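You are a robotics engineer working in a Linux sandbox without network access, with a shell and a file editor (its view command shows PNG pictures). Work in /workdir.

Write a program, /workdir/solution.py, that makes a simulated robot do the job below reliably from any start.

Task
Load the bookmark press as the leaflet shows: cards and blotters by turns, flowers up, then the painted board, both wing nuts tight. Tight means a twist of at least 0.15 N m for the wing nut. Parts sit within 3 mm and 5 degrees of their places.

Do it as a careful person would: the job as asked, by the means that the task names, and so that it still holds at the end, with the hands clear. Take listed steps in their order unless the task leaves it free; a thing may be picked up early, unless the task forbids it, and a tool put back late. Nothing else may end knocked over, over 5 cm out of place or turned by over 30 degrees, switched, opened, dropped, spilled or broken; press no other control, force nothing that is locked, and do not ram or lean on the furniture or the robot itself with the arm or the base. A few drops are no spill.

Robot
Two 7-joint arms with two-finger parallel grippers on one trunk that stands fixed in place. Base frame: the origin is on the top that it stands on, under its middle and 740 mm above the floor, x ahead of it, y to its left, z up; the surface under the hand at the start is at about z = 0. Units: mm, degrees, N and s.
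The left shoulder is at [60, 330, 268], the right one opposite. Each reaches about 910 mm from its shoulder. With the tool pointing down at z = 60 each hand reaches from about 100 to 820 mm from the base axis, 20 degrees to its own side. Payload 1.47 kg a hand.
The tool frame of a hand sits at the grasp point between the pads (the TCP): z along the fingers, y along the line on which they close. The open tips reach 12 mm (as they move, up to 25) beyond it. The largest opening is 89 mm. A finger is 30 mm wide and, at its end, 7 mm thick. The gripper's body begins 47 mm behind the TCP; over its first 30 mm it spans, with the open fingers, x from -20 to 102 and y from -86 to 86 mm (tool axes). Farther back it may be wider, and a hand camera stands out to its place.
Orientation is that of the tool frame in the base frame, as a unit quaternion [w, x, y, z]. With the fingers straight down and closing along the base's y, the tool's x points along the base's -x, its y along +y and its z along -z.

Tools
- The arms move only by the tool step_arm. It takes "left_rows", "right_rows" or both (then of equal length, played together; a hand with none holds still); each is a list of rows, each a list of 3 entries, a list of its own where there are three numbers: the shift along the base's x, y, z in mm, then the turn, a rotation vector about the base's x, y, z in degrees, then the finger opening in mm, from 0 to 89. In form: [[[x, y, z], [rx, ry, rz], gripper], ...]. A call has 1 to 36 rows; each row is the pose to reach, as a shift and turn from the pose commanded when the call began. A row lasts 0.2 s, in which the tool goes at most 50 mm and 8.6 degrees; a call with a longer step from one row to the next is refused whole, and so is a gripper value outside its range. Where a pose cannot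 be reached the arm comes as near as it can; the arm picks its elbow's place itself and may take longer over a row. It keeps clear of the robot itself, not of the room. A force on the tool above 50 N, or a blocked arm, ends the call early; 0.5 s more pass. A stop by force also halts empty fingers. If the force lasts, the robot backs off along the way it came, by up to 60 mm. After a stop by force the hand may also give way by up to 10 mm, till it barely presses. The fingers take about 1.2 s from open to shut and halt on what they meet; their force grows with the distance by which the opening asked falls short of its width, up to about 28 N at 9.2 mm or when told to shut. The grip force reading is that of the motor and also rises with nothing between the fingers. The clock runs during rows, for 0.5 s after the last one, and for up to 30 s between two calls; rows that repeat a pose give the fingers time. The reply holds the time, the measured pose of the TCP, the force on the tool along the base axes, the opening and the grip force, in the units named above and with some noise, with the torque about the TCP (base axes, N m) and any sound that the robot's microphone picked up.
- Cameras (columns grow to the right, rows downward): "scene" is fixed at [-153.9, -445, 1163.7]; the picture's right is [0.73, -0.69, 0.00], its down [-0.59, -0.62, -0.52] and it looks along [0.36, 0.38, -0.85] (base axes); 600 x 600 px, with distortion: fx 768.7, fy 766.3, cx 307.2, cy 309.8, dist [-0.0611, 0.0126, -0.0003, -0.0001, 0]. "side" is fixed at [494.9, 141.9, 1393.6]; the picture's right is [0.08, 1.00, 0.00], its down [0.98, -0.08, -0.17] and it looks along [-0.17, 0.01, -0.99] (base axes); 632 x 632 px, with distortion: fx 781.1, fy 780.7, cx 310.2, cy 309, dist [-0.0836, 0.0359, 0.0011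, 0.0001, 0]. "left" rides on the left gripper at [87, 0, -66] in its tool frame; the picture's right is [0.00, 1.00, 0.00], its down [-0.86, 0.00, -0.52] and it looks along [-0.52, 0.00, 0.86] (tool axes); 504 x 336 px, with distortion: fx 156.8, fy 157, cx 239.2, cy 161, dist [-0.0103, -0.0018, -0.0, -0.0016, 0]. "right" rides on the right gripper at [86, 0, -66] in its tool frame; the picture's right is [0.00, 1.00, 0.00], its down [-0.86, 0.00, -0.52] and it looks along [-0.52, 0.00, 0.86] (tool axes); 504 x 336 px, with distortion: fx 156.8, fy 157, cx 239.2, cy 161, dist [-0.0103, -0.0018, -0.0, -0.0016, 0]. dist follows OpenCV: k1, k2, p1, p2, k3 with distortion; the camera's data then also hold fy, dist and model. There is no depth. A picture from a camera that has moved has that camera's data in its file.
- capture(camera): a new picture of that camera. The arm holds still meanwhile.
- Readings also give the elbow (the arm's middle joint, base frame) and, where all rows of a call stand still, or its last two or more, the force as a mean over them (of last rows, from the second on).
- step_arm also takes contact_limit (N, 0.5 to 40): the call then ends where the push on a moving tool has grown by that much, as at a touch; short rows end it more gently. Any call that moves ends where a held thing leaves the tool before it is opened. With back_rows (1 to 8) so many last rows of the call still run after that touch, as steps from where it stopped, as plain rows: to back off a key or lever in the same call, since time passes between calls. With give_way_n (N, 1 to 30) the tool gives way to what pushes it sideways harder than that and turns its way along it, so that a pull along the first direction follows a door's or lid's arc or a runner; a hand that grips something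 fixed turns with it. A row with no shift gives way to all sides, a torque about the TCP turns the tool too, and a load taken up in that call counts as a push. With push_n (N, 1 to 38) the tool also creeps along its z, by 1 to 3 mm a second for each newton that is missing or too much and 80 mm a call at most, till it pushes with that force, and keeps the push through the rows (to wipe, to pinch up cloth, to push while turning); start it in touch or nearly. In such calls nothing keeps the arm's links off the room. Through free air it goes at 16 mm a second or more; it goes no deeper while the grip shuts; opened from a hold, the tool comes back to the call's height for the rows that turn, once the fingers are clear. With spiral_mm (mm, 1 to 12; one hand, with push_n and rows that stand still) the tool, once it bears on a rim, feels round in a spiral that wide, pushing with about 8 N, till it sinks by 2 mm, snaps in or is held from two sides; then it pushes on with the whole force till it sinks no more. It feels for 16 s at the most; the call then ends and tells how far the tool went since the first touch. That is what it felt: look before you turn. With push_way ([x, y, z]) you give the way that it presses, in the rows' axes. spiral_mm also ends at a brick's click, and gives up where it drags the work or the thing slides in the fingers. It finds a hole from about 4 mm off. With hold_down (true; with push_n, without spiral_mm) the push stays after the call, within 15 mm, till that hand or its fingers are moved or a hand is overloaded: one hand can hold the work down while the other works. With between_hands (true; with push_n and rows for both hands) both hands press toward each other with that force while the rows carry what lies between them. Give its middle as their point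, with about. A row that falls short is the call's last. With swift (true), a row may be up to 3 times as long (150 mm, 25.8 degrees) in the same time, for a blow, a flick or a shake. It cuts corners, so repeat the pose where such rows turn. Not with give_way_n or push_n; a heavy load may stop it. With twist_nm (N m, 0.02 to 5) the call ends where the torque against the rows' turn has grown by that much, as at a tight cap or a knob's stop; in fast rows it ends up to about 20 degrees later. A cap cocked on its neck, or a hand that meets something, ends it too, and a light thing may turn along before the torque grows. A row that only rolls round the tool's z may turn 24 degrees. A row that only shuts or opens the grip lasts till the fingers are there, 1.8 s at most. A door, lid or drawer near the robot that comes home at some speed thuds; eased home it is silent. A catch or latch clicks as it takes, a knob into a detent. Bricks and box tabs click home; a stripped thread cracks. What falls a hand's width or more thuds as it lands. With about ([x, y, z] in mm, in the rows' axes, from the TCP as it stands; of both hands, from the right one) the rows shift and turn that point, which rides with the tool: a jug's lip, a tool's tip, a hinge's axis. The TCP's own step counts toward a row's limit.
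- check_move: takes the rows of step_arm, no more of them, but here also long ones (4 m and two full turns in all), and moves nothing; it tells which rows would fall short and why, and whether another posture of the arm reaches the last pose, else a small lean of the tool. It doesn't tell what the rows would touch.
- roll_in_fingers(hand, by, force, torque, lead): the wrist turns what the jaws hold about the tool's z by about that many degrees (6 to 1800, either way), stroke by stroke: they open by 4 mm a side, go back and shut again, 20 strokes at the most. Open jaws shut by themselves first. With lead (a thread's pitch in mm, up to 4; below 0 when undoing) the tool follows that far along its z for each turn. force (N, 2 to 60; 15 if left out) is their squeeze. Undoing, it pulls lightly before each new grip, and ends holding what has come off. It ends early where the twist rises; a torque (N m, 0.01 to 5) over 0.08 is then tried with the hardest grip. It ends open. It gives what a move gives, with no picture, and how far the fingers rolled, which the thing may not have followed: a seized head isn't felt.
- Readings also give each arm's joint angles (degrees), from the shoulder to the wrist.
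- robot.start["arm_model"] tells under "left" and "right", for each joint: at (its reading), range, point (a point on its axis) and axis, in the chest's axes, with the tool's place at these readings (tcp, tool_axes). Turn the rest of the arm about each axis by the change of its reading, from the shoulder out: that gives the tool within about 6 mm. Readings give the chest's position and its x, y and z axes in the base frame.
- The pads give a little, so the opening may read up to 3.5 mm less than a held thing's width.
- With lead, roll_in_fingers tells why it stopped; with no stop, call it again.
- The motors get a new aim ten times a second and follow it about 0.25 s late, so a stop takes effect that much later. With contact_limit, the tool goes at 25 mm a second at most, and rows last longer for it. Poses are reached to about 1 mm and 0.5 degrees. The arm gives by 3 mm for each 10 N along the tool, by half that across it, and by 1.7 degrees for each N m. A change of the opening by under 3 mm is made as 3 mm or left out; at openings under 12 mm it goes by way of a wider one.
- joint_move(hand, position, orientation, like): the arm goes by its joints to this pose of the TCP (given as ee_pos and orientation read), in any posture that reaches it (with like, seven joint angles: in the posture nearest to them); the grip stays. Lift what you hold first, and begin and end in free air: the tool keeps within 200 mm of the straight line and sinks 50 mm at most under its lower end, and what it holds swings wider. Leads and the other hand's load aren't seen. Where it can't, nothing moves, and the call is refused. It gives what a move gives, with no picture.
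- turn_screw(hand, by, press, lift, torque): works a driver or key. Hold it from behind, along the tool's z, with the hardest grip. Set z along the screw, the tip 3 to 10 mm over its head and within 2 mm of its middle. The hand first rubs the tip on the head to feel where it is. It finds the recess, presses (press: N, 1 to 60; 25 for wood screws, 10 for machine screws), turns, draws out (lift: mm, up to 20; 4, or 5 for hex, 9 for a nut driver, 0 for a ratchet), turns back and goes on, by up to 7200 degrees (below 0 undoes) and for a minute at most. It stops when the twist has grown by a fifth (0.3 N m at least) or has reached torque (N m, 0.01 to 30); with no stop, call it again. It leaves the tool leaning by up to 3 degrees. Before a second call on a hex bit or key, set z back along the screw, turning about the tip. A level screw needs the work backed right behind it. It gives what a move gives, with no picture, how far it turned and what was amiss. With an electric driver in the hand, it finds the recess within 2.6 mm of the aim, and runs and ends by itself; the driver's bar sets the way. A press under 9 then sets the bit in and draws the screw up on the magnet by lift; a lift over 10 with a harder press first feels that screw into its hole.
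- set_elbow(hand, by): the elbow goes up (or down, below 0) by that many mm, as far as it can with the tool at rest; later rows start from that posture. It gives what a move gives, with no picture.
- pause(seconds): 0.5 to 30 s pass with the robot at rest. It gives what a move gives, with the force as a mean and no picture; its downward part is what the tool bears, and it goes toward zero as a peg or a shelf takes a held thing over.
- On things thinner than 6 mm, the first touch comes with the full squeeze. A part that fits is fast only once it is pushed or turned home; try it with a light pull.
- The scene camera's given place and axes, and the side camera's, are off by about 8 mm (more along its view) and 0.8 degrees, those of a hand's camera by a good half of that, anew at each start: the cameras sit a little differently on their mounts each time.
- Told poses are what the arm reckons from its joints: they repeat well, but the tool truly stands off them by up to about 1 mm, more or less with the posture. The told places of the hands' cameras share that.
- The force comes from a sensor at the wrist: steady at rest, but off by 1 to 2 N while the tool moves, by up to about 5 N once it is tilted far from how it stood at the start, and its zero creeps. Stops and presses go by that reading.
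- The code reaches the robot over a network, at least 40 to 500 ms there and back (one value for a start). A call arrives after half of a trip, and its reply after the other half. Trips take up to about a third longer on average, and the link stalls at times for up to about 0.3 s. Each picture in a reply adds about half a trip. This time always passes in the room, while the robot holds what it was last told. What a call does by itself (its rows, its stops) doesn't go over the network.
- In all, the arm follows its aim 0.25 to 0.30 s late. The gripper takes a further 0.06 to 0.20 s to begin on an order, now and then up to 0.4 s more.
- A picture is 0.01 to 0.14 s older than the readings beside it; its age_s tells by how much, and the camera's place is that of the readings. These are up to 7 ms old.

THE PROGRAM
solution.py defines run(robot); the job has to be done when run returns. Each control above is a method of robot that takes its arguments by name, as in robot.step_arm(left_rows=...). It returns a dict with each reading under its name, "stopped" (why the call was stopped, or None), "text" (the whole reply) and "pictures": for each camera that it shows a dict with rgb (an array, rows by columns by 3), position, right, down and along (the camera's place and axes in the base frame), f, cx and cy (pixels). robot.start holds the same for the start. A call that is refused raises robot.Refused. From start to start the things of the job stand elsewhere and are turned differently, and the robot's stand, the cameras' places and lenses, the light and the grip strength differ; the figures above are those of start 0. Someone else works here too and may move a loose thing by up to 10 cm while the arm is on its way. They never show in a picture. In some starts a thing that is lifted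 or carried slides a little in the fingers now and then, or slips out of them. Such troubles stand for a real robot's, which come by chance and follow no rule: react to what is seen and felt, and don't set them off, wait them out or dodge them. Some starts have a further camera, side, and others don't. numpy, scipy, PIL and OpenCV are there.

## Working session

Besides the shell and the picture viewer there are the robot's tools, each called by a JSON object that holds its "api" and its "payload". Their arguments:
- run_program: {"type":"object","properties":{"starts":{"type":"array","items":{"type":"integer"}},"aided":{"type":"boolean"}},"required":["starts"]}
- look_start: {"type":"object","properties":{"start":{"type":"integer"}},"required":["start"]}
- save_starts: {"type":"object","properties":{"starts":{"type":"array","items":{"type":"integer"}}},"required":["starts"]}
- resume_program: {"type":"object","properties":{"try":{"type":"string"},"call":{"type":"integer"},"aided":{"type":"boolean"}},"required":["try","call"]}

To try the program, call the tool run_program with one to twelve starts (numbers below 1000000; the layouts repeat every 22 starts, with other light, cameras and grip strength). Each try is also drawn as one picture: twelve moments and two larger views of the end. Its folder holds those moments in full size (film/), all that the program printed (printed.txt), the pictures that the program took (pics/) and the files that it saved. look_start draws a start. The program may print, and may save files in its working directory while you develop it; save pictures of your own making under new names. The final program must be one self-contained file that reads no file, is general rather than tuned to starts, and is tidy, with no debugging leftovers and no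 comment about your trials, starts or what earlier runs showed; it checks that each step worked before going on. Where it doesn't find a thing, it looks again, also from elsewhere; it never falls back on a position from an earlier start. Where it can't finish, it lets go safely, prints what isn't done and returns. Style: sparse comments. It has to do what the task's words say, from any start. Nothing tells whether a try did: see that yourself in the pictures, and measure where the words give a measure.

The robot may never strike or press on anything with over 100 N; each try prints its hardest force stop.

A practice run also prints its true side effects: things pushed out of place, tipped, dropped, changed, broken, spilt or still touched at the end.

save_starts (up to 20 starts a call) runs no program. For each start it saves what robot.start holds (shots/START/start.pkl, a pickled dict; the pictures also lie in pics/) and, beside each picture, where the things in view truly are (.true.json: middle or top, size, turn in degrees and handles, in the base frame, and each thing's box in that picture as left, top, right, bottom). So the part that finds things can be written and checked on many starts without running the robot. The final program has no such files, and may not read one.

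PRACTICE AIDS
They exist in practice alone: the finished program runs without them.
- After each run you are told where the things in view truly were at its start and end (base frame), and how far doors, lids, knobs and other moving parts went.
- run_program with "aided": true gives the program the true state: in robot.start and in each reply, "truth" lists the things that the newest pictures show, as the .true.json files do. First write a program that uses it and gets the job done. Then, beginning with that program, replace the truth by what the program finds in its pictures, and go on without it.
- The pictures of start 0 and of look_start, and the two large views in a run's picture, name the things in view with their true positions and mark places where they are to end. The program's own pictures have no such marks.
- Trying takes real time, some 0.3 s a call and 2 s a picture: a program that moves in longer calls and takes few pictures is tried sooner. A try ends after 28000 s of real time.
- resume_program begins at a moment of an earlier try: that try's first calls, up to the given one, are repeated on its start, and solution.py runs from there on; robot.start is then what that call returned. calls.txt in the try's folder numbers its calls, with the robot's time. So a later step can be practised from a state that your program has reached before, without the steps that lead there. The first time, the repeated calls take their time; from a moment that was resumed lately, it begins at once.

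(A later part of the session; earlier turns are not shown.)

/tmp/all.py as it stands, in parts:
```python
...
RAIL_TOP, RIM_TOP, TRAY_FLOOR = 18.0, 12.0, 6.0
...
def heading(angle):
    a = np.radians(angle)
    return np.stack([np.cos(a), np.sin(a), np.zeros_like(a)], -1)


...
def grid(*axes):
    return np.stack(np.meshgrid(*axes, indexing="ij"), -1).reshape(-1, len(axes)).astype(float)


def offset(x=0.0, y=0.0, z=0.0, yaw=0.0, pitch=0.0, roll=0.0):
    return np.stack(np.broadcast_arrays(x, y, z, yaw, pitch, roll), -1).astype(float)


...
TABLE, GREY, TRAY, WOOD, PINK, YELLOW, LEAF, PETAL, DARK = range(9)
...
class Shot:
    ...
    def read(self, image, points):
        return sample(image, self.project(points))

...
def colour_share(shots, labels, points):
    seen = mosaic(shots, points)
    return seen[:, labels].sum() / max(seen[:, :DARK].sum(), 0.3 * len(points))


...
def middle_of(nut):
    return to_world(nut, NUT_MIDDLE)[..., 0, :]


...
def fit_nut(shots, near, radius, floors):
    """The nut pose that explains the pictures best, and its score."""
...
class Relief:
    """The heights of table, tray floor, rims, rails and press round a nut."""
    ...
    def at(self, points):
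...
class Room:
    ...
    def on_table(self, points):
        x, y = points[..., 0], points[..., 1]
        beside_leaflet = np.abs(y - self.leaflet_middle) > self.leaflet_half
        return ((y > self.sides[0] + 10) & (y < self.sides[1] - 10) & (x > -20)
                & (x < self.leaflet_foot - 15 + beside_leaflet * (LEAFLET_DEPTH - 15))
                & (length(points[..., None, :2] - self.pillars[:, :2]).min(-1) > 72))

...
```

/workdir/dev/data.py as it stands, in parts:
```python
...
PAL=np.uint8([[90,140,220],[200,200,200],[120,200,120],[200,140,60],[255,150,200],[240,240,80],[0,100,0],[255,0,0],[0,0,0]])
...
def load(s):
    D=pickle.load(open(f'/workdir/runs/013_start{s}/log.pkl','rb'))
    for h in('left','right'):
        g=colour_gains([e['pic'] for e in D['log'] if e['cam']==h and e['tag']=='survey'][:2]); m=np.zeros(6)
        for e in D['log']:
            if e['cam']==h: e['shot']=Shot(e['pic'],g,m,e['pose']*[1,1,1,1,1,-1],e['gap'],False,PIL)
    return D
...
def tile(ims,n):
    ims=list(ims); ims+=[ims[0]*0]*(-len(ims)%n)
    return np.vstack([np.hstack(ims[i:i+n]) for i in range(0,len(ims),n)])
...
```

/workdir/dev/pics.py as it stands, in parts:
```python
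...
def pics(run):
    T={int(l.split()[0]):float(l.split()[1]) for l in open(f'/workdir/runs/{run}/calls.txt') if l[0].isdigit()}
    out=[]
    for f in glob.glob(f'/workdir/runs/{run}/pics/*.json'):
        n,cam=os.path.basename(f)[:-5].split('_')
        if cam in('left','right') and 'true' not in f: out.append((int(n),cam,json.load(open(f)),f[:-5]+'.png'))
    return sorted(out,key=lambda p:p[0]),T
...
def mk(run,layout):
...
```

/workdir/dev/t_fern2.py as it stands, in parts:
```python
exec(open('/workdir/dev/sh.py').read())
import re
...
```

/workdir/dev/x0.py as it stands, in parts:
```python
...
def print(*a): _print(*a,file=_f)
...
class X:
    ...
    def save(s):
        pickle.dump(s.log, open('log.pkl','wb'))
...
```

View /workdir/runs/059_start662/film.png

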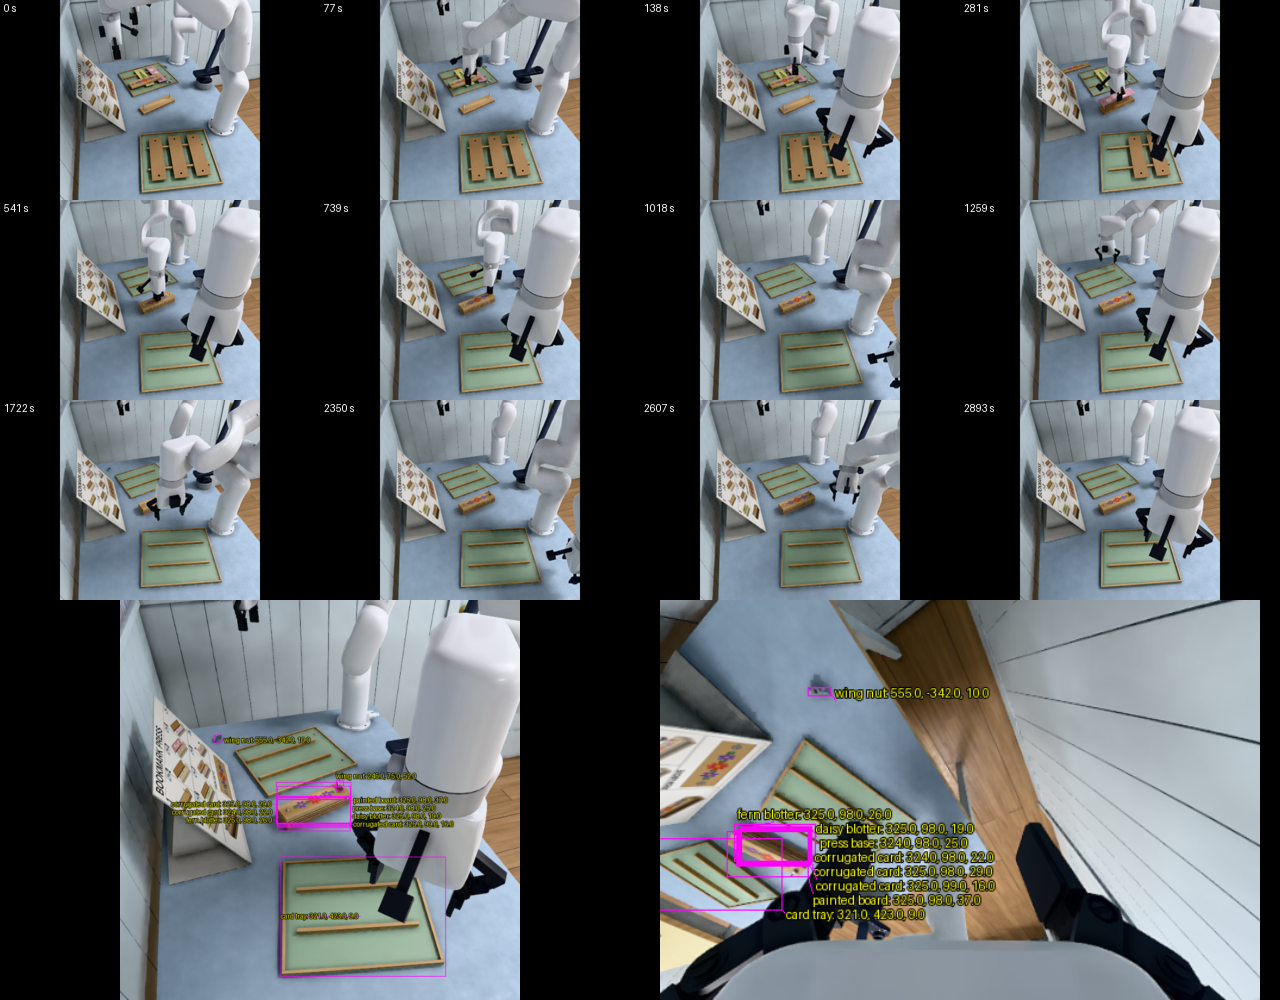

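```bash
cd /workdir && cp solution.py dev/solution_059.py; ls runs/059_start662; wc runs/059_start662/calls.txt; sed -n 700,720p runs/059_start662/calls.txt | cut -c1-260; cat dev/pics.py; cat dev/build.py; ls dev
```

```text
calls.txt
film
film.png
pics
printed.txt
solution.py
 2070  8280 46649 runs/059_start662/calls.txt
700 1020.4 s check_move
701 1022.6 s step_arm
702 1023.6 s set_elbow
703 1023.7 s capture
704 1025.7 s check_move
705 1027.5 s step_arm
706 1028.8 s set_elbow
707 1028.9 s capture
708 1029.0 s check_move
709 1031.2 s step_arm
710 1031.3 s capture
711 1031.4 s check_move
712 1035.5 s step_arm
713 1039.4 s step_arm
714 1043.9 s step_arm
715 1045.1 s set_elbow
716 1045.4 s capture
717 1046.7 s check_move
718 1051.7 s step_arm
719 1051.8 s check_move
720 1055.4 s step_arm
import glob,json,cv2,numpy as np,os,re
def pics(run):
    T={int(l.split()[0]):float(l.split()[1]) for l in open(f'/workdir/runs/{run}/calls.txt') if l[0].isdigit()}
    out=[]
    for f in glob.glob(f'/workdir/runs/{run}/pics/*.json'):
        n,cam=os.path.basename(f)[:-5].split('_')
        if cam in('left','right') and 'true' not in f: out.append((int(n),cam,json.load(open(f)),f[:-5]+'.png'))
    return sorted(out,key=lambda p:p[0]),T
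exec(open('/workdir/dev/data.py').read())
def mk(run,layout):
    P,T=pics(run)
    class R: start=pickle.load(open(f'/workdir/shots/{layout}/start.pkl','rb')); Refused=Exception
    job=Job(R); S={}
    for n,cam,j,f in P:
        if n==0: continue
        a=job.arms[cam=='right']; j['rgb']=cv2.imread(f)[...,::-1]
        r,d,al=(np.array(j[k]) for k in('right','down','along'))
        tx=unit(-.857*d-.515*al); tz=unit(-.515*d+.857*al)
        ax=np.array([-tx,r,-tz]).T
        S[n]=Shot(j,a.gains,a.mount,pose_of(np.array(j['position'])-ax@LENS,ax),89,job.room.pillars); S[n].side=cam
    first=list(S.values())[:8]
    for a in job.arms: a.gains[:]=colour_gains([s for s in first if s.side==a.side][1:])
    job.room.learn(first)
    return job,S
import glob,sys,re
s=''.join(open(f).read() for f in sorted(glob.glob('/workdir/dev/src/*.py')))
if 'final' in sys.argv: s=''.join(l for l in s.splitlines(True) if not l.lstrip().startswith('dbg('))
else: s+=open('/workdir/dev/dbg.py').read()
for f in sys.argv[1:]:
    if f.endswith('.py'): s+=open(f).read()
compile(s,'solution.py','exec'); open('/workdir/solution.py','w').write(s); print(s.count('\n'),'lines')
build.py
cam.py
collect.py
data.py
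dbg.py
drop_sheets.py
ed.py
ev.sh
flip.py
lint.py
lst.py
m0.png
m1.png
mont.py
nat.py
numbered.py
o.sh
pics.py
probe.py
self.pkl
sh.py
short.py
shove.py
shove2.py
solution_033.py
solution_038.py
solution_059.py
src
src_018
src_019
src_022
src_023
src_029
src_030
src_032
src_033
src_036
src_037
src_038
src_old
t1.py
t10.py
t11.py
t12.py
t13.py
t14.py
t15.py
t2.py
t3.py
t4.py
t5.py
t6.py
t7.py
t8.py
t9.py
t_col.py
t_face.py
t_face2.py
t_fern.py
t_fern2.py
t_fern3.py
t_held.py
t_kin.py
t_lay.py
t_map.py
t_self.py
t_self2.py
t_up.py
t_view.py
x0.py
x1.py
x2.py
x3.py
x4.py
```

```bash
cd /workdir && sed -n 1122,1470p solution.py
```

```text
    def persist(self, step, tries=12):
        self.stray = None
        for self.setbacks in range(tries):
            try:
                self.let_go()
                if self.stale:
                    self.clear_press()
                    self.survey()
                return step()
            except (Trouble, self.refused) as trouble:
                if self.setbacks == tries - 1:
                    raise
                print(f"Looking again: {trouble}.")
                self.stale = True

    def whim(self, *shape):
        """Random costs that grow with each setback, so that a failed choice isn't made again and again."""
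        return 0.5 * min(self.setbacks, 6) * self.random.random(shape)

    def let_go(self):
        """Puts down whatever a hand still holds."""
        for arm in self.arms:
            if arm.load:
                arm.stay(3)
            if arm.load and self.holds(arm):
                if arm.load == "nut":
                    spots, costs = self.nut_spots(arm, np.arange(0, 360, 45))
                    arm.approach(spots + offset(z=70), costs)
                    arm.sink(20)
                else:
                    self.set_aside(arm, back=True)
            if arm.load or arm.asked_gap < NUT_OPEN:
                self.release(arm, max(NUT_OPEN, arm.gap + 18))

    @staticmethod
    def holds(arm):
        return arm.gap > arm.asked_gap + 1.5

    def release(self, arm, gap):
        if arm.load:
            self.stray = arm.load, offset(*arm.pose[:2], 25, arm.pose[3])
        arm.load = None
        arm.grip(min(gap, WIDE_OPEN))
        arm.rise(30, 15)

    # ------------------------------------------------------------ finding things

    def survey(self):
        """Looks over the whole table, each time from other places."""
        shots = []
        for arm in sorted(self.arms, key=lambda arm: -length(arm.pose[:3] - arm.rest[:3])):
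            arm.park()
            arm.grip(WIDE_OPEN)
            own = []
            for x, y, z in SURVEY:
                shifts = self.random.uniform(-1, 1, (12, 6)) * [25, 25, 15, 12, 5, 0]
                arm.approach(offset(x, arm.sign * y, z, arm.sign * -95, 22) + shifts, np.arange(12) / 20)
                own.append(arm.shoot())
            if not self.surveys:
                arm.gains[:] = colour_gains(own[1:])
            shots += own
        self.surveys += 1
        self.room.learn(shots)
        spotted = {kind: list(filter(self.room.on_table, spot_sheets(shots, kind, top, MAP_LOW, MAP_HIGH, 7)))
                   for kind, top in (("base", 14), ("card", 22), ("daisy", 20), ("fern", 20), ("board", 28))}
        self.find_press(spotted)
        loose = {kind: [pose for pose in poses if sheet_distance(self.room.press, pose[None, :3]) > -15]
                 for kind, poses in spotted.items()}
        self.sheets = {kind: loose[kind] for kind in STACK[self.layers + 1:]}
        self.blank_sheets = [] if loose["board"] or "card" in self.sheets else loose["card"]
        if self.stray and self.stray[0] in self.sheets:
            kind, place = self.stray
            self.sheets[kind].sort(key=lambda pose: length(pose[:2] - place[:2]) > 120)
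            self.sheets[kind].insert(3, place)
        self.nuts = self.nut_places(shots + self.press_shots)
        self.stale = False

    def nut_places(self, shots):
        """Where loose nuts may lie, the likeliest first."""
        press = self.room.press
        points = cells(MAP_LOW, MAP_HIGH, 2, 7)
        points[..., 2] += press[2] * (sheet_distance(press, points) < 0)
        allowed = self.room.on_table(points) & (bolt_distance(press, points) > 10)
        for end in self.started:
            allowed &= length((points - to_world(press, [[end * HOLE_X, 0, 0]]))[..., :2]) > 24
        for pose in sum(self.sheets.values(), [press] * (self.layers < len(STACK) - 1)):
            allowed &= sheet_distance(pose, points) > 8
        return spot_nuts(shots, points, allowed, 8)

    def handiest(self, place):
        """The arm with more freedom above the place."""
        around = offset(*place[:2], 80, np.arange(0, 360, 30))
        return min(self.arms, key=lambda arm: np.minimum(arm.strain(around), 1.5).sum()
                   + length(place[:2] - arm.links.shoulder[:2]) / 100 + 2 * self.whim())

    @property
    def sheet_astray(self):
        return self.stray is not None and self.stray[0] in STACK[self.layers + 1:]

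    def find_press(self, spotted):
        """Finds the press among the spotted sheets. While it is being loaded, its layers are counted anew."""
        known, doubtful = self.room.press, self.sheet_astray or 0 < self.layers < len(STACK) - 1
        counts = [self.layers, self.layers + 1, self.layers - 1][:min(3, self.layers + 2) if doubtful else 1]
        candidates = [pose for layers in counts for pose in spotted[STACK[layers]]]
        if known is not None:
            candidates = [known] + [pose for pose in candidates if 40 < length(pose[:2] - known[:2]) < 130]
        for pose in candidates[:5]:
            self.room.press = pose if known is None else offset(*pose[:3], known[3] + wrap(pose[3] - known[3], 180))
            arm = self.handiest(pose)
            with suppress(Trouble):
                self.measure_press(arm, 2 + doubtful, counts=counts)
                if doubtful:
                    self.count_layers(arm, self.room.press[2])
                return
        self.room.press = known
        if self.sheet_astray:
            self.count_layers(self.handiest(known), known[2])
        raise Trouble("the press is not to be seen")

    def measure_press(self, arm, views=2, yaw=None, counts=None):
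        """Measures the press as this arm sees it. The first time, also the camera's mount."""
        for _ in range(3):
            guess = self.room.press
            points = to_world(guess, WHOLE_SHEET)
            if arm.calibrated:
                shots = arm.views(points, views, (110, 130, 150), yaw=yaw, turning=1.5 * (yaw is None))
            else:
                shots = arm.views(points, 3, (190,), (0, 20), turning=1.5) + arm.views(points, 4, (75,), turning=1.5)
            if not any(self.read_press(arm, shots, layers) for layers in counts or [self.layers]):
                break
            if length(relative(guess, self.room.press)) < 20:
                arm.calibrated = True
                return self.room.press
        raise Trouble("the press is not as it should be")

    def read_press(self, arm, shots, layers):
        """Notes the press's pose if the pictures show it with so many layers."""
        press = fit_press(shots, layers, self.room.press, not arm.calibrated)
        if press is not None:
            self.room.press, self.press_shots = press, shots
        return press is not None

    def count_layers(self, arm, likely_height):
        """Tells by the height of the stack how many layers lie on it."""
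        press = self.room.press
        height = self.touch(arm, press, likely_height)
        arm.rise(50)
        misses = np.abs(height - TOPS) - (TOPS == likely_height)
        if misses.min() > 1.2 or misses.argmin() > self.layers + 1:
            if height > TOPS[self.layers + 1]:
                self.felt_sheet = offset(*press[:2], height, press[3])
            raise Trouble("the stack is not as high as it should be")
        self.layers = int(misses.argmin())
        self.room.press = offset(*press[:2], TOPS[self.layers], press[3])

    # ------------------------------------------------------------ sheets

    @staticmethod
    def sheet_grasps(kind, sheet):
        """The ways to take a sheet by its long edges."""
        sheet = sheet - offset(roll=sheet[..., 5] * (np.abs(sheet[..., 5]) < 6))
        grasps = compose(sheet[..., None, :], GRASPS + offset(z=tip_reach(SHEET_HOLD) - TIP_DEPTH[kind]))
        return grasps + offset(z=np.maximum(0, 0.5 - to_world(grasps, PAD_CORNERS)[..., 2].min(-1)))

    def grasp_strains(self, arm, kind, sheet):
        return arm.strain(self.sheet_grasps(kind, sheet), SHEET_HAND)

    def plan_pick(self, kind, sheet, target=None, extra=0):
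        """The better arm to take a sheet, perhaps to a target, and its cost of each grasp; or None."""
        plans = []
        for arm in self.arms:
            costs = GRASP_COSTS + extra + self.whim(len(GRASPS)) / 3
            if target is not None:
                costs += np.tile(self.grasp_strains(arm, kind, target).reshape(2, -1).min(0), 2)
            least = (costs + self.grasp_strains(arm, kind, sheet)).min()
            plans.append((least + length(sheet[:2] - arm.links.shoulder[:2]) / 1000 + self.whim(), arm, costs))
        least, arm, costs = min(plans, key=lambda plan: plan[0])
        return (arm, costs) if np.isfinite(least) else None

    def close_in(self, arm, costs, kind, sheet):
        """Measures a sheet from two sides and goes above it; returns its pose and the grasp if it is still there."""
        for attempt in range(4):
            yaw = sheet[3] + GRASPS[(costs + self.grasp_strains(arm, kind, sheet)).argmin(), 3]
            shots = arm.views(to_world(sheet, WHOLE_SHEET), 2, (110, 130, 150), yaw=yaw)
            before, sheet = sheet, sheet_near(shots, kind, sheet, self.room.press)
            if sheet is None:
                raise Trouble(f"the {kind} is not where it was")
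            if sheet[2] < THICKNESS[kind] + 2:
                sheet[4:] = 0
            grasps = self.sheet_grasps(kind, sheet)
            prints = to_world(grasps, grid(np.arange(-18, 19, 3), [-41, -34, 34, 41], [-17]))
            blocked = mosaic(shots, prints)[..., [WOOD, YELLOW, PINK]].sum(-1).mean(-1) * (THICKNESS[kind] < 5)
            arm.asked_gap = SHEET_OPEN
            grasp = grasps[arm.approach(grasps, costs + np.minimum(10 * blocked, 1.5), above=45)]
            again, fit = fit_sheet([arm.shoot()], kind, sheet, FLAT, kind == "base")
            if fit > FAIR_FIT and length(relative(sheet, again)) < 4 or attempt and length(sheet[:3] - before[:3]) < 4:
                return sheet, grasp
        raise Trouble(f"the {kind} does not lie still")

    def pick_sheet(self, kind, sheet, plan=None):
        """Lifts a sheet; returns the arm that holds it."""
        plan = plan or self.plan_pick(kind, sheet)
        if plan is None:
            raise Trouble(f"the {kind} is out of reach")
        arm, costs = plan
        for _ in range(5):
            sheet, grasp = self.close_in(arm, costs, kind, sheet)
            free_side = self.pinch_sheet(arm, sheet, grasp)
            if self.lift_sheet(arm, kind, sheet):
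                self.origin, self.tried = sheet, []
                return arm
            if free_side.any() and kind != "base":
                sheet = self.drag_sheet(arm, sheet, 14 * free_side)
        raise Trouble(f"the {kind} does not stay in the fingers")

    @staticmethod
    def pinch_sheet(arm, sheet, grasp):
        """Shuts the fingers on a sheet's edges if they get down to them, pressing meanwhile on what they rest on.
        Returns the direction away from the finger that bore more."""
        flat = sheet[2] < 7
        idle = touch = arm.moment
        if arm.feel(grasp + offset(z=2 * flat), 4.5, 4) or flat:
            arm.stay(6, push_n=5)
            touch = arm.moment
            if to_local(sheet, to_world(arm.pose, PAD_CORNERS))[:, 2].min() < 2:
                arm.asked_gap = SHEET_GRIP
                arm.stay(6, push_n=8)
        else:
            arm.grip(SHEET_GRIP)
        return np.sign((idle - touch) @ heading(grasp[3])) * heading(grasp[3] + 90)

    def lift_sheet(self, arm, kind, sheet):
        """Tells whether the pinched sheet came up; lets go if not."""
        arm.load, arm.held = kind, relative(arm.pose, sheet)
        if abs(arm.held[3]) > 90:
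            arm.held = compose(arm.held, offset(yaw=180))
        arm.held *= [1, 0, 1, 0, 1, 0]
        if abs(arm.gap - SHEET_HOLD) < 2:
            arm.run(between([arm.aim, arm.aim + offset(z=25)], 10))
            if self.holds(arm):
                return True
        self.release(arm, SHEET_OPEN)
        return False

    @staticmethod
    def touch(arm, place, height, yaws=(0, 180, 90, 270)):
        """Sets the nearly shut fingers down on something of about this height; returns the height that they feel."""
        reach = tip_reach(TOUCH_GAP)
        arm.grip(TOUCH_GAP)
        arm.approach(offset(*place[:2], BOLT_TOP + 10 + reach, place[3] + np.array(yaws)), np.array([0, 0, 1, 1]))
        if not arm.sink(height + 9 + reach, 4.5):
            arm.sink(reach, 1.5)
        return arm.pose[2] - reach

    def drag_sheet(self, arm, sheet, shift):
        """Slides a sheet along under the finger tips; returns about where it then lies."""
        self.touch(arm, sheet + offset(*10 * unit(shift)), sheet[2])
        arm.stay(3, push_n=5)
        arm.run(between([arm.aim, arm.aim + offset(*shift + DRAG_LOSS * unit(shift))], 3), push_n=5)
        arm.rise(40, 20)
        return offset(*sheet[:3] + shift, sheet[3])

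    def clear_press(self):
        """Takes away a sheet that has fallen on the press or against it."""
        missed = False
        for _ in range(8 * self.sheet_astray):
            kind, arm = self.stray[0], self.handiest(self.room.press)
            shots = arm.views(to_world(self.room.press, WHOLE_SHEET * [1.1, 2, 0]), 3, (130, 160), turning=1)
            self.read_press(arm, shots, self.layers)
            sheet = fit_fallen(shots, kind, self.room.press, STACK[self.layers])
            sheet, self.felt_sheet = self.felt_sheet if sheet is None else sheet, None
            if sheet is None:
                return
            grasps = self.sheet_grasps(kind, sheet)
            grasps[:, 2] += self.room.overlap(to_world(grasps, FINGERS))
            bites = -to_local(sheet, to_world(grasps, PAD_CORNERS))[..., 2].reshape(-1, 2, 2).min(1).max(1)
            firm = bites > 1.2 + abs(sheet[5]) / 10
            plan = self.plan_pick(kind, sheet, extra=np.where(firm, np.maximum(0, 6 - bites) / 2, np.inf))
            if plan is None or missed and bites.max() < 5:
                self.part_from_press(arm, sheet)
                missed = False
                continue
            arm, costs = plan
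            arm.asked_gap = SHEET_OPEN
            grasp = grasps[arm.approach(grasps, costs, above=55)]
            self.pinch_sheet(arm, sheet, grasp - offset(z=1))
            missed = not self.lift_sheet(arm, kind, sheet)
            if not missed:
                high = arm.aim + offset(z=45)
                arm.run(between([arm.aim, high, np.r_[high[:5], 0]], 10))
                self.set_aside(arm)
                return

    def part_from_press(self, arm, sheet):
        """Pushes the sheet off the press, or drags it away, or the press from it if there is more room for that."""
        press = self.room.press
        x, y, _ = to_local(press, sheet[:3])[0]
        points = to_local(press, to_world(sheet, sheet_points(0, (21, 7))))
        over = points[(np.abs(points[:, :2]) < [62, HALF_WIDTH + 2]).all(1) & (points[:, 2] > 1)]
        if len(over) and abs(y) > 22:
            way = np.sign(y) * heading(press[3] + 90)
            start = compose(press, offset(np.clip(over[:, 0].mean(), -48, 48), -14 * np.sign(y)))
            self.touch(arm, start, press[2], (90, 270, 0, 180))
            arm.rise(1.5)
            arm.feel(arm.aim + offset(*36 * way), 3, 8)
            arm.rise(40, 20)
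            return
        away = axes_of(press) @ [x - np.clip(x, -72, 72), y, 0]
        shift = unit(away) * max(28, 95 - length(away))
        fronts = [to_world(pose, sheet_points(0, (9, 1)) * [1, 0, 0]) + way + 32 * unit(way)
                  for pose, way in ((sheet, shift), (press, -shift))]
        blocked = (self.room.free_radius(np.array(fronts)) == 0).mean(1) + self.whim(2) / 4
        if blocked[0] + abs(sheet[5]) / 100 < blocked[1] + 0.2:
            self.drag_sheet(arm, sheet, shift)
        else:
            self.room.press = self.drag_sheet(arm, press, -shift)

    def sheet_in_hand(self, arm, freedom):
        """Measures the held sheet's pose in the hand's frame."""
        kind = arm.load
        if not self.holds(arm):
            raise Trouble(f"the {kind} slipped out")
        shot = arm.shoot()
        for shift in offset([0, 0, 0, 12, -12], pitch=[0, 12, -12, 0, 0]):
            guess = compose(arm.pose, arm.held * [1, 0, 1, 0, 1, 0] + shift)
            pose, fit = fit_outline([shot], kind, guess, freedom, ends=HELD_ENDS)
            if fit > FAIR_FIT:
                return relative(arm.pose, pose)
        raise Trouble(f"the {kind} is askew in the fingers")

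    def taken(self):
        sheets = sum(self.sheets.values(), [self.room.press])
        return [(pose, True) for pose in sheets if pose is not None] + [(place, False) for place in self.nuts[:3]]

    def sheet_spots(self, kind, near):
        """Free places on the table for a sheet, and their costs."""
        x, y, yaw = grid(np.arange(100, 600, 20), np.arange(-620, 601, 20), np.arange(0, 180, 15)).T
        spots = offset(x + near[0] % 20, y + near[1] % 20, THICKNESS[kind], yaw + near[3])
        room = self.room.free_radius(to_world(spots, grid(np.arange(-80, 81, 20), [0], [0])), self.taken()).min(1)
        costs = length(spots[:, :2] - near[:2]) / 300 + 3 * np.exp((45 - room) / 15)
        if self.room.press is not None:
            costs += 3 * np.exp(-sheet_distance(self.room.press, spots[:, :3]) / 100)
        order = np.argsort(costs)
        order = order[room[order] > 42][:900]
        if not len(order):
            raise Trouble(f"there is no free place for the {kind}")
        return spots[order], costs[order]
```

```bash
cd /workdir && cat dev/data.py; python - <<'E'
exec(open('dev/pics.py').read())
job,S=mk('059_start662',662%22)
P,T=pics('059_start662')
print(job.room.sides,job.room.leaflet_foot,job.room.leaflet_middle,job.room.leaflet_half, job.room.on_table(np.array([555,-342,0.])))
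for n in S:
    if 520<n<1000: print(n,T.get(n),S[n].side,S[n].hand.round())
E
```

```text
import pickle,glob,sys,time
open('/tmp/all.py','w').write(''.join(open(f).read() for f in sorted(glob.glob('/workdir/dev/src/*.py')))); exec(compile(open('/tmp/all.py').read(),'/tmp/all.py','exec'))
def dbg(*a): VERB and print(*a)
VERB=0
truth=keep=lambda *a:""
PIL=np.array([[0,0,0],[60,330,0],[60,-330,0.]])
PAL=np.uint8([[90,140,220],[200,200,200],[120,200,120],[200,140,60],[255,150,200],[240,240,80],[0,100,0],[255,0,0],[0,0,0]])
KIND={'press base':'base','corrugated card':'card','daisy blotter':'daisy','fern blotter':'fern','painted board':'board'}
ST=[0,2,3,5,7,8,10,11,13,15,18,20]
def load(s):
    D=pickle.load(open(f'/workdir/runs/013_start{s}/log.pkl','rb'))
    for h in('left','right'):
        g=colour_gains([e['pic'] for e in D['log'] if e['cam']==h and e['tag']=='survey'][:2]); m=np.zeros(6)
        for e in D['log']:
            if e['cam']==h: e['shot']=Shot(e['pic'],g,m,e['pose']*[1,1,1,1,1,-1],e['gap'],False,PIL)
    return D
def save(name,im): cv2.imwrite(name,np.clip(im,0,255).astype(np.uint8)[...,::-1])
def tile(ims,n):
    ims=list(ims); ims+=[ims[0]*0]*(-len(ims)%n)
    return np.vstack([np.hstack(ims[i:i+n]) for i in range(0,len(ims),n)])
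np.set_printoptions(suppress=True,precision=2,linewidth=200)
(np.float64(-452.0), np.float64(752.0)) 524.0 36.0 220.0 True
606 903.2 right [ 231. -327.   75.  -60.   20.    0.]
609 908.3 right [ 187. -259.   74.  -20.   20.    0.]
615 917.6 right [ 265. -234.   75.   60.   -0.    0.]
619 922.7 right [311. 161. 110. 100.  -0.   0.]
623 925.7 right [ 307.  116.  110. -140.    0.    0.]
627 929.9 right [314.  97. 110.  -0.  -0.  -0.]
645 948.9 right [ 158. -184.   77.  120.   20.    0.]
648 953.8 right [ 269. -232.   78.   60.   -0.    0.]
653 958.1 right [ 217. -189.   77.   20.   -0.    0.]
676 993.7 right [ 482. -401.   75. -140.   -0.   -0.]
679 995.3 right [ 485. -429.   75. -160.   -0.   -0.]
682 997.9 right [ 488. -368.   75. -120.   -0.    0.]
689 1009.0 right [ 337. -453.  240.   85.   22.   -0.]
693 1012.8 right [ 353. -256.  247.   83.   20.    0.]
696 1018.4 right [329.  -4. 249.  98.  20.   0.]
699 1020.2 right [208. -15. 156. 102.  24.   0.]
706 1028.8 left [330. 487. 243. -91.  22.  -0.]
710 1031.3 left [345. 275. 231. -91.  17.  -0.]
714 1043.9 left [ 326.   13.  236. -106.   21.    0.]
718 1051.7 left [ 200.   43.  172. -107.   20.   -0.]
721 1055.5 left [340.  36. 109. -80.   0.   0.]
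725 1057.0 left [341.  80. 109.  40.  -0.  -0.]
731 1066.8 right [ 480. -314.   76.  160.    0.   -0.]
734 1068.8 right [ 497. -369.   75.  160.   -0.   -0.]
737 1071.2 right [ 463. -321.   75. -160.   -0.    0.]
742 1076.0 left [586. 344.  74. 140.  20.   0.]
745 1079.6 left [561. 322. 114. 100.  -0.  -0.]
748 1083.2 left [567. 337.  75. 160.  -0.   0.]
752 1087.4 left [106. 609.  74. 160.  -0.  -0.]
755 1089.4 left [160. 609.  75. 160.  -0.   0.]
759 1094.7 left [108. 619.  74. 120.  -0.  -0.]
763 1098.8 left [ 72. 481.  74. 140.  20.   0.]
766 1100.3 left [160. 448.  74. 100.  20.  -0.]
772 1104.5 left [119. 466.  74.  20.  20.  -0.]
777 1115.0 right [ 597. -281.   75. -140.   20.    0.]
780 1116.2 right [ 579. -280.   75. -140.   20.   -0.]
783 1120.1 right [ 615. -263.   75. -140.   20.    0.]
788 1123.9 left [ 340.   88.  117. -160.   -0.   -0.]
791 1132.5 left [ 393.   88.  118. -160.   -0.   -0.]
794 1138.7 left [ 343.   79.  117. -120.   -0.    0.]
798 1144.5 left [512. 305.  74. 180.  -0.   0.]
801 1150.0 left [500. 327.  74. 120.  -0.   0.]
804 1153.5 left [552. 370.  74. 160.  -0.  -0.]
807 1155.2 left [432. 203. 114. 160.  -0.  -0.]
810 1159.3 left [396.  94.  75. 160.  -0.  -0.]
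813 1167.6 left [447. 248.  74. 140.   0.   0.]
818 1173.3 left [326. 500. 220. -93.  18.  -0.]
822 1177.2 left [ 320.  264.  230. -106.   19.    0.]
825 1182.0 left [ 295.   11.  221. -104.   21.   -0.]
828 1183.5 left [ 215.   34.  182. -103.   26.   -0.]
836 1193.3 right [ 340. -471.  229.  106.   17.   -0.]
840 1195.8 right [ 343. -272.  222.   90.   27.    0.]
843 1201.9 right [306.   4. 249. 102.  19.  -0.]
846 1210.8 right [182. -14. 154. 104.  25.   0.]
853 1215.8 left [308. 159. 110. 100.  -0.   0.]
857 1225.3 left [ 310.  116.  109. -140.   -0.   -0.]
861 1232.2 left [230.  72.  74.  20.   0.   0.]
864 1233.5 left [217. 167. 114.   0.  -0.  -0.]
867 1236.0 left [249. -43.  75. -20.  -0.  -0.]
873 1251.9 right [ 481. -310.   75.  160.   -0.   -0.]
876 1258.6 right [ 499. -364.   75.  160.   -0.   -0.]
879 1260.1 right [ 462. -315.   75. -160.   -0.    0.]
885 1275.5 left [101. 578.  74. 180.  -0.  -0.]
888 1282.1 left [ 100.  633.   74. -180.   -0.   -0.]
891 1289.2 left [120. 582.  75. 140.  -0.   0.]
895 1295.2 left [566. 351.  74. 140.  -0.   0.]
898 1298.2 left [546. 349.  74. 180.  -0.   0.]
901 1306.0 left [594. 382.  74.  80.  -0.   0.]
907 1320.0 right [ 168. -218.   75.  100.   20.    0.]
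911 1325.0 right [  60. -184.   75.  140.   20.   -0.]
914 1327.2 right [ 209. -280.   75.   60.   20.    0.]
922 1333.7 left [228. 290.  74. -80.  20.  -0.]
925 1337.1 left [283. 347.  74. -40.   0.  -0.]
930 1343.6 left [282. 352.  74.  40.  -0.   0.]
938 1350.1 right [ 290. -277.   75.   60.   -0.    0.]
943 1361.8 right [ 296. -340.   75.  -40.   -0.    0.]
948 1370.1 right [ 276. -360.   75.   20.   -0.   -0.]
955 1380.5 left [ 157.  217.   74. -100.   20.    0.]
958 1382.0 left [214. 315.  74. -60.  20.  -0.]
964 1395.4 left [185. 261.  74.  20.  20.   0.]
973 1404.8 left [319. 465. 243. -91.  24.  -0.]
977 1411.8 left [356. 225. 246. -90.  26.   0.]
980 1414.2 left [326.  37. 231. -98.  17.  -0.]
984 1416.7 left [ 204.   52.  177. -107.   18.   -0.]
991 1432.8 right [ 316. -494.  239.   97.   19.    0.]
995 1439.5 right [ 318. -243.  227.  101.   17.    0.]
998 1446.1 right [323.  -3. 229. 105.  19.  -0.]
```

```bash
cd /workdir && python - <<'E'
exec(open('dev/pics.py').read())
job,S=mk('059_start662',662%22)
job.room.press=offset(324,98,43,17)
print([a.gains for a in job.arms])
ims=[]
for ns in ([676,679,682],[731,734,737],[873,876,879]):
    shots=[S[n] for n in ns]; near=np.array([555,-342,7.])
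    relief = Relief(shots, near, job.room)
    around = relief.at(near + grid([-12, 0, 12], [-12, 0, 12], [0]))
    floors = [z for z in (0, TRAY_FLOOR, 43) if z in around] or [0, TRAY_FLOOR]
    nut, score = fit_nut(shots, near, 12, floors)
    spilling = colour_share(shots, [GREY], middle_of(nut) + 29 * heading(np.arange(0, 360, 5.0)))
    print(around,nut,score,spilling)
    for s in shots[:2]:
        ims+=[s.raw,PAL[s.labels]]
save('dev/m0.png',tile(ims,4))
E
```

```text
[array([1., 1., 1.], dtype=float32), array([1.01, 1.  , 1.01], dtype=float32)]
[0. 0. 0. 0. 0. 0. 0. 0. 0.] [ 559.06 -340.89    0.     41.21    0.      0.  ] 0.11820669227038794 0.0
[0. 0. 0. 0. 0. 0. 0. 0. 0.] [ 559.15 -346.97    0.     63.7     0.      0.  ] 0.11332106795766729 0.0
[0. 0. 0. 0. 0. 0. 0. 0. 0.] [ 558.05 -337.69   11.2    31.37  -43.85   73.28] 0.13118473076368098 0.0
```

View /workdir/dev/m0.png

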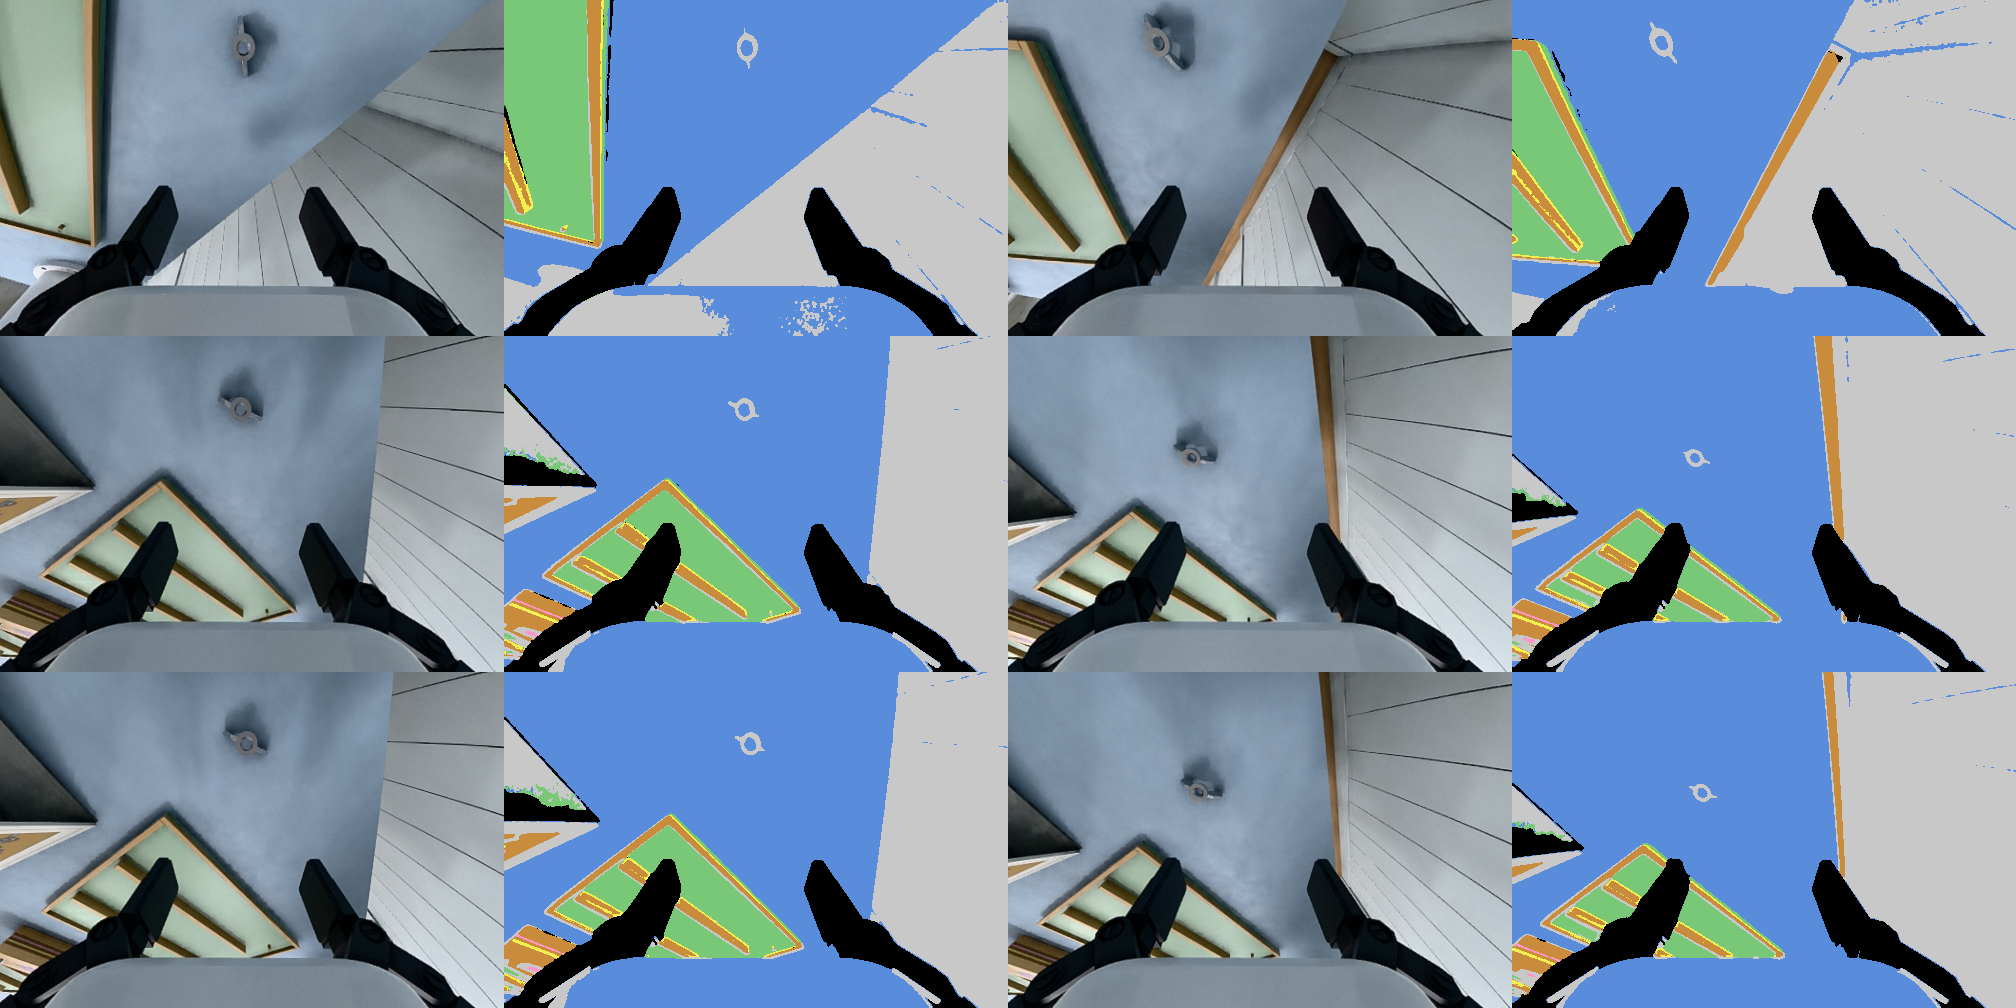

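```bash
cd /workdir && cat dev/dbg.py; ls runs | awk -F_ '{print $1}' | uniq -c | tr '\n' ' '; ls runs/*/log.pkl | wc -l; nproc; grep -n "dbg(" dev/src/h_nuts.py; grep -h "^nut " runs/03[0-7]*/out.txt | head -20
```

```text
import pickle as _pk, time as _tm, os as _os
_out=[None]; _n=[0]; _t0=_tm.time()
np.set_printoptions(suppress=True,precision=2,linewidth=250,legacy='1.25')
def dbg(*a):
    if _out[0] is None: _out[0]=open('out.txt','w',buffering=1)
    if a[0]=='STEP': a+=('real',round(_tm.time()-_t0))
    print(*[' '.join(str(x).split()) if not isinstance(x,str) else x for x in a],file=_out[0])
def keep(picture,arm):
    _n[0]+=1
    p=dict(picture); p['rgb']=cv2.imencode('.png',np.asarray(p['rgb']))[1]
    with open('shots.pkl','ab') as f: _pk.dump((p,arm.gains,arm.mount,arm.pose,arm.gap,arm.load in THICKNESS,arm.side,_T[0]),f)
    return _n[0]-1
_T=[[]]
def truth(arm,name,near=None):
    t=[t for t in _T[0] if name in t['name'] and 'tray' not in t['name']]
    if near is not None: t.sort(key=lambda t:np.linalg.norm(np.array(t['centre'][:2])-near[:2]))
    return ('T',t[0]['centre'],t[0]['yaw'],t[0]['tilt']) if t else ''
class _Spy:
    def __init__(s,r): s.r=r; s.start=r.start; s.Refused=r.Refused
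    def __getattr__(s,n):
        def f(**k):
            r=getattr(s.r,n)(**k)
            if r.get('truth'): _T[0]=r['truth']
            if n=='check_move' and 'short' in r['text']: dbg('  check',r['text'][r['text'].find('('):][:90])
            return r
        return f
_run=run
def run(robot): _run(_Spy(robot))
      1 003       1 005       1 006       1 007       1 008       1 009       1 010       1 011       1 012      12 013       1 014       1 015       4 016       3 017       6 018       6 019       4 020       8 021      12 022      12 023       1 024       2 025       6 026       4 027       2 028      12 029      12 030      12 031      12 032      12 033       2 034       8 035       6 036       6 037      12 038      10 039       2 040       1 041       1 042       1 043       1 044       1 045       1 046       1 047       1 048       1 049       1 050       1 051       1 052       1 053       1 054       1 055       1 056       1 057       1 058      11 059 22
2
12:        dbg('nut', arm.side, near, nut, middle_of(nut), round(score, 2), round(spilling, 2), truth(arm, 'nut', near))
53:        dbg('grasp', arm.side, hand, round(gaps[k]), round(doubt[k], 2), stands[k])
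78:        dbg('lay', spots[k], costs[k], costs.min())
111:        dbg('taken', arm.held, truth(arm, 'nut', nut))
141:            dbg('on bolt', arm.pose - hand, truth(arm, 'nut', hand), truth(arm, 'base'))
150:            dbg('pull', free - arm.force[2], truth(arm, 'nut', hand), truth(arm, 'base'))
204:                dbg('stroke', strokes, arm.sag, truth(arm, 'nut', start), truth(arm, 'board'))
210:                dbg('tighten', twists[-1], truth(arm, 'nut', start), truth(arm, 'board'))
nut left [146. 40. 7.] [141.1 40.9 8.61 44.93 0. 113. ] [146.95 35.04 5.09] 0.47 0.0 
nut left [550. 600. 7.] [555.77 592.3 6.87 212.9 1.51 94.6 ] [550.91 599.84 6.15] 0.7 0.0 
nut left [550. 600. 7.] [551.31 593.1 0. 14.73 0. 0. ] [551.31 593.1 9. ] 0.29 0.0 
nut left [ 220. -220. 7.] [ 219.88 -228.35 14.53 194.54 -15.2 99.27] [ 217.28 -219.85 13.13] 0.73 0.02 
nut right [430. 210. 7.] [425.12 218.43 6.85 29.24 -3.61 95.07] [429.54 210.63 6.06] 0.86 0.0 
nut right [430. 210. 7.] [432.79 203.69 0. 14.56 0. 0. ] [432.79 203.69 9. ] 0.49 0.0 
nut left [ 144. -156. 7.] [ 140.78 -160.29 8.61 147.87 0. 113. ] [ 145.19 -153.28 5.09] 0.72 0.0 
nut right [ 565. -300. 7.] [ 565.6 -290.59 8.61 -0.97 0. 113. ] [ 565.45 -298.87 5.09] 0.42 0.0 
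nut right [ 535. -345. 7.] [ 534.71 -340.77 0. -0.06 0. 0. ] [ 534.71 -340.77 9. ] 0.25 0.0 
nut left [200. 148. 7.] [198.32 154.69 8.61 341.3 0. 113. ] [195.66 146.85 5.09] 0.54 0.0 
nut left [160. 75. 7.] [162.42 79.72 0. 149.98 0. 0. ] [162.42 79.72 9. ] 0.37 0.0 
nut right [ 532. -368. 7.] [ 532.95 -362.94 8.61 11.15 0. 113. ] [ 534.55 -371.07 5.09] 0.42 0.0 
nut right [ 490. -345. 7.] [ 508.3 -340.03 0. 66.5 0. 0. ] [ 508.3 -340.03 9. ] -0.18 0.0 
nut right [ 538. -386. 7.] [ 538.42 -378.91 8.61 346.95 0. 113. ] [ 536.55 -386.98 5.09] 0.42 0.0 
nut right [205. 90. 7.] [213.28 85.41 6.86 239.83 0.92 95.83] [205.55 89.92 5.94] 0.56 0.0 
nut right [445. 60. 7.] [445.85 54.69 0. 15.16 0. 0. ] [445.85 54.69 9. ] 0.28 0.0 
nut right [146. -24. 7.] [153.22 -31.07 14.94 239.93 -15.06 100.95] [145.35 -27.03 13.29] 0.81 0.01 
nut right [ 490. -150. 7.] [ 486.76 -143.21 8.61 13.16 0. 113. ] [ 488.64 -151.28 5.09] 0.52 0.0 
nut right [ 490. -255. 7.] [ 488.92 -251.36 0. 16.45 0. 0. ] [ 488.92 -251.36 9. ] 0.31 0.0 
nut left [144. 568. 7.] [150.65 565. 8.61 70.17 0. 113. ] [158.44 562.19 5.09] 0.12 0.01 
```

```bash
cd /workdir && ls runs/*/shots.pkl | awk -F/ '{print substr($2,1,3)}' | uniq -c | tr '\n' ' '; cat dev/sh.py; for r in 022 023 026 029 030 031 032 033 035 036 037; do echo $r $(grep -h "^nut " runs/$r*/out.txt | wc -l); done; df -h /workdir | tail -1; grep -h "^nut " runs/02[3-9]*/out.txt runs/03[0-7]*/out.txt | sed 's/\[[^]]*\]/X/; s/ (.*//' | python -c "
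import sys,re,numpy as np
A=[]
for l in sys.stdin:
    v=re.findall(r'-?\d+\.?\d*(?:e-?\d+)?',l)
    if len(v)==11: A.append(list(map(float,v)))
A=np.array(A); s=A[:,9]-1.5*A[:,10]; st=A[:,5]==0
b=np.r_[-3,np.arange(0,.5,.04),2]
print(b); print(np.histogram(s[st],b)[0]); print(np.histogram(s[~st],b)[0])
"
```

```text
      3 017       5 018       5 019       4 020       6 021       8 022       8 023       2 025       6 026       4 027       2 028       3 029       1 030      12 031      12 032       2 034       8 035       6 036       6 037       2 040 exec(open('/workdir/dev/data.py').read())
def shots_of(run):
    f=open(glob.glob(f'/workdir/runs/{run}/shots.pkl')[0],'rb'); out=[]
    while True:
        try: p,g,m,pose,gap,hold,side,T=pickle.load(f)
        except EOFError: return out
        p['rgb']=cv2.imdecode(p['rgb'],1); s=Shot(p,g,m,pose,gap,PIL); s.side=side; s.T=T; out.append(s)
def tr(s,n): return [t for t in s.T if n in t['name'] and 'tray' not in t['name']]
if __name__=='__main__' and sys.argv[0].endswith('sh.py'):
    ims=[]
    for a in sys.argv[1:]:
        if 'start' in a: S=shots_of(a)
        elif a.endswith('l'): ims.append(PAL[S[int(a[:-1])].labels])
        else: ims.append(S[int(a)].raw)
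    save('/workdir/dev/m0.png',tile(ims,2 if len(ims)<=4 else 3))
022 146
023 125
026 12
029 0
030 0
031 0
032 108
033 0
035 59
036 48
037 62
/dev/vda        252G  9.9G   72G  13% /
[-3.    0.    0.04  0.08  0.12  0.16  0.2   0.24  0.28  0.32  0.36  0.4
  0.44  0.48  2.  ]
[12  2  3  3  3  0  8 17 28 20 28 21  6  1]
[  7   1   2   1   2   0   2   6   4  15   7  17  21 195]grep: runs/033*/out.txt: No such file or directory
```

```bash
cd /workdir && cat > dev/n_collect.py <<'E'
import re
exec(open('/workdir/dev/sh.py').read())
D=[]
for d in sorted(glob.glob('/workdir/runs/0*/shots.pkl')):
    run=d.split('/')[-2]
    if run<'022': continue
    raw=[]; f=open(d,'rb')
    while True:
        try: raw.append(pickle.load(f))
        except EOFError: break
    last=[]
    for l in open(d.replace('shots.pkl','out.txt')):
        if l.startswith('shot'): last.append(int(l.split()[1]))
        if l.startswith('nut '):
            v=[float(x) for x in re.findall(r'-?\d+\.?\d*(?:e-?\d+)?',l.split('(')[0])]
            if len(v)==14 and last[-1]<len(raw): D.append(dict(run=run,n=last[-1],near=np.array(v[:3]),nut=np.array(v[3:9]),score=v[12],spill=v[13],raw=[raw[k][:5] for k in last[-3:]]))
pickle.dump(D,open('/tmp/nuts.pkl','wb')); print(len(D))
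E
python dev/n_collect.py; python dev/build.py
```

```text
387
1989 lines
```

{"api": "run_program", "payload": {"starts": [662]}}

```text
start 662: the program ran to its end; ended at 1126 s after 698 calls; force stops 0; side effects: none; picture: runs/060_start662/film.png
truly, at the start (base frame, mm): press base middle [324.0, 97.0, 25.0], turned 17.0 degrees; corrugated card middle [243.0, 450.0, 20.0], turned -100.0 degrees; daisy blotter middle [259.0, -184.0, 19.0], turned -77.0 degrees; corrugated card middle [327.0, 436.0, 20.0], turned -100.0 degrees; fern blotter middle [343.0, -167.0, 19.0], turned -77.0 degrees; corrugated card middle [412.0, 422.0, 20.0], turned -100.0 degrees; painted board middle [348.0, -111.0, 26.0], turned -165.0 degrees; wing nut middle [199.0, -84.0, 11.0], turned -169.0 degrees; wing nut middle [170.0, -273.0, 9.0], turned -15.0 degrees; bookmark press leaflet middle [623.0, 36.0, 133.0], turned -87.0 degrees; blotter tray middle [319.0, -172.0, 9.0], turned -77.0 degrees
truly, at the end (base frame, mm): press base middle [324.0, 98.0, 25.0], turned 14.0 degrees; corrugated card middle [323.0, 98.0, 22.0], turned -166.0 degrees; daisy blotter middle [324.0, 99.0, 19.0], turned 14.0 degrees; corrugated card middle [324.0, 98.0, 29.0], turned -166.0 degrees; fern blotter middle [323.0, 98.0, 26.0], turned 14.0 degrees; corrugated card middle [324.0, 98.0, 16.0], turned -166.0 degrees; painted board middle [324.0, 98.0, 37.0], turned -166.0 degrees; wing nut middle [244.0, 78.0, 52.0], turned -79.0 degrees; wing nut middle [403.0, 118.0, 52.0], turned -77.0 degrees; card tray middle [327.0, 436.0, 9.0], turned -100.0 degrees
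The press is loaded and both wing nuts are tight.
```

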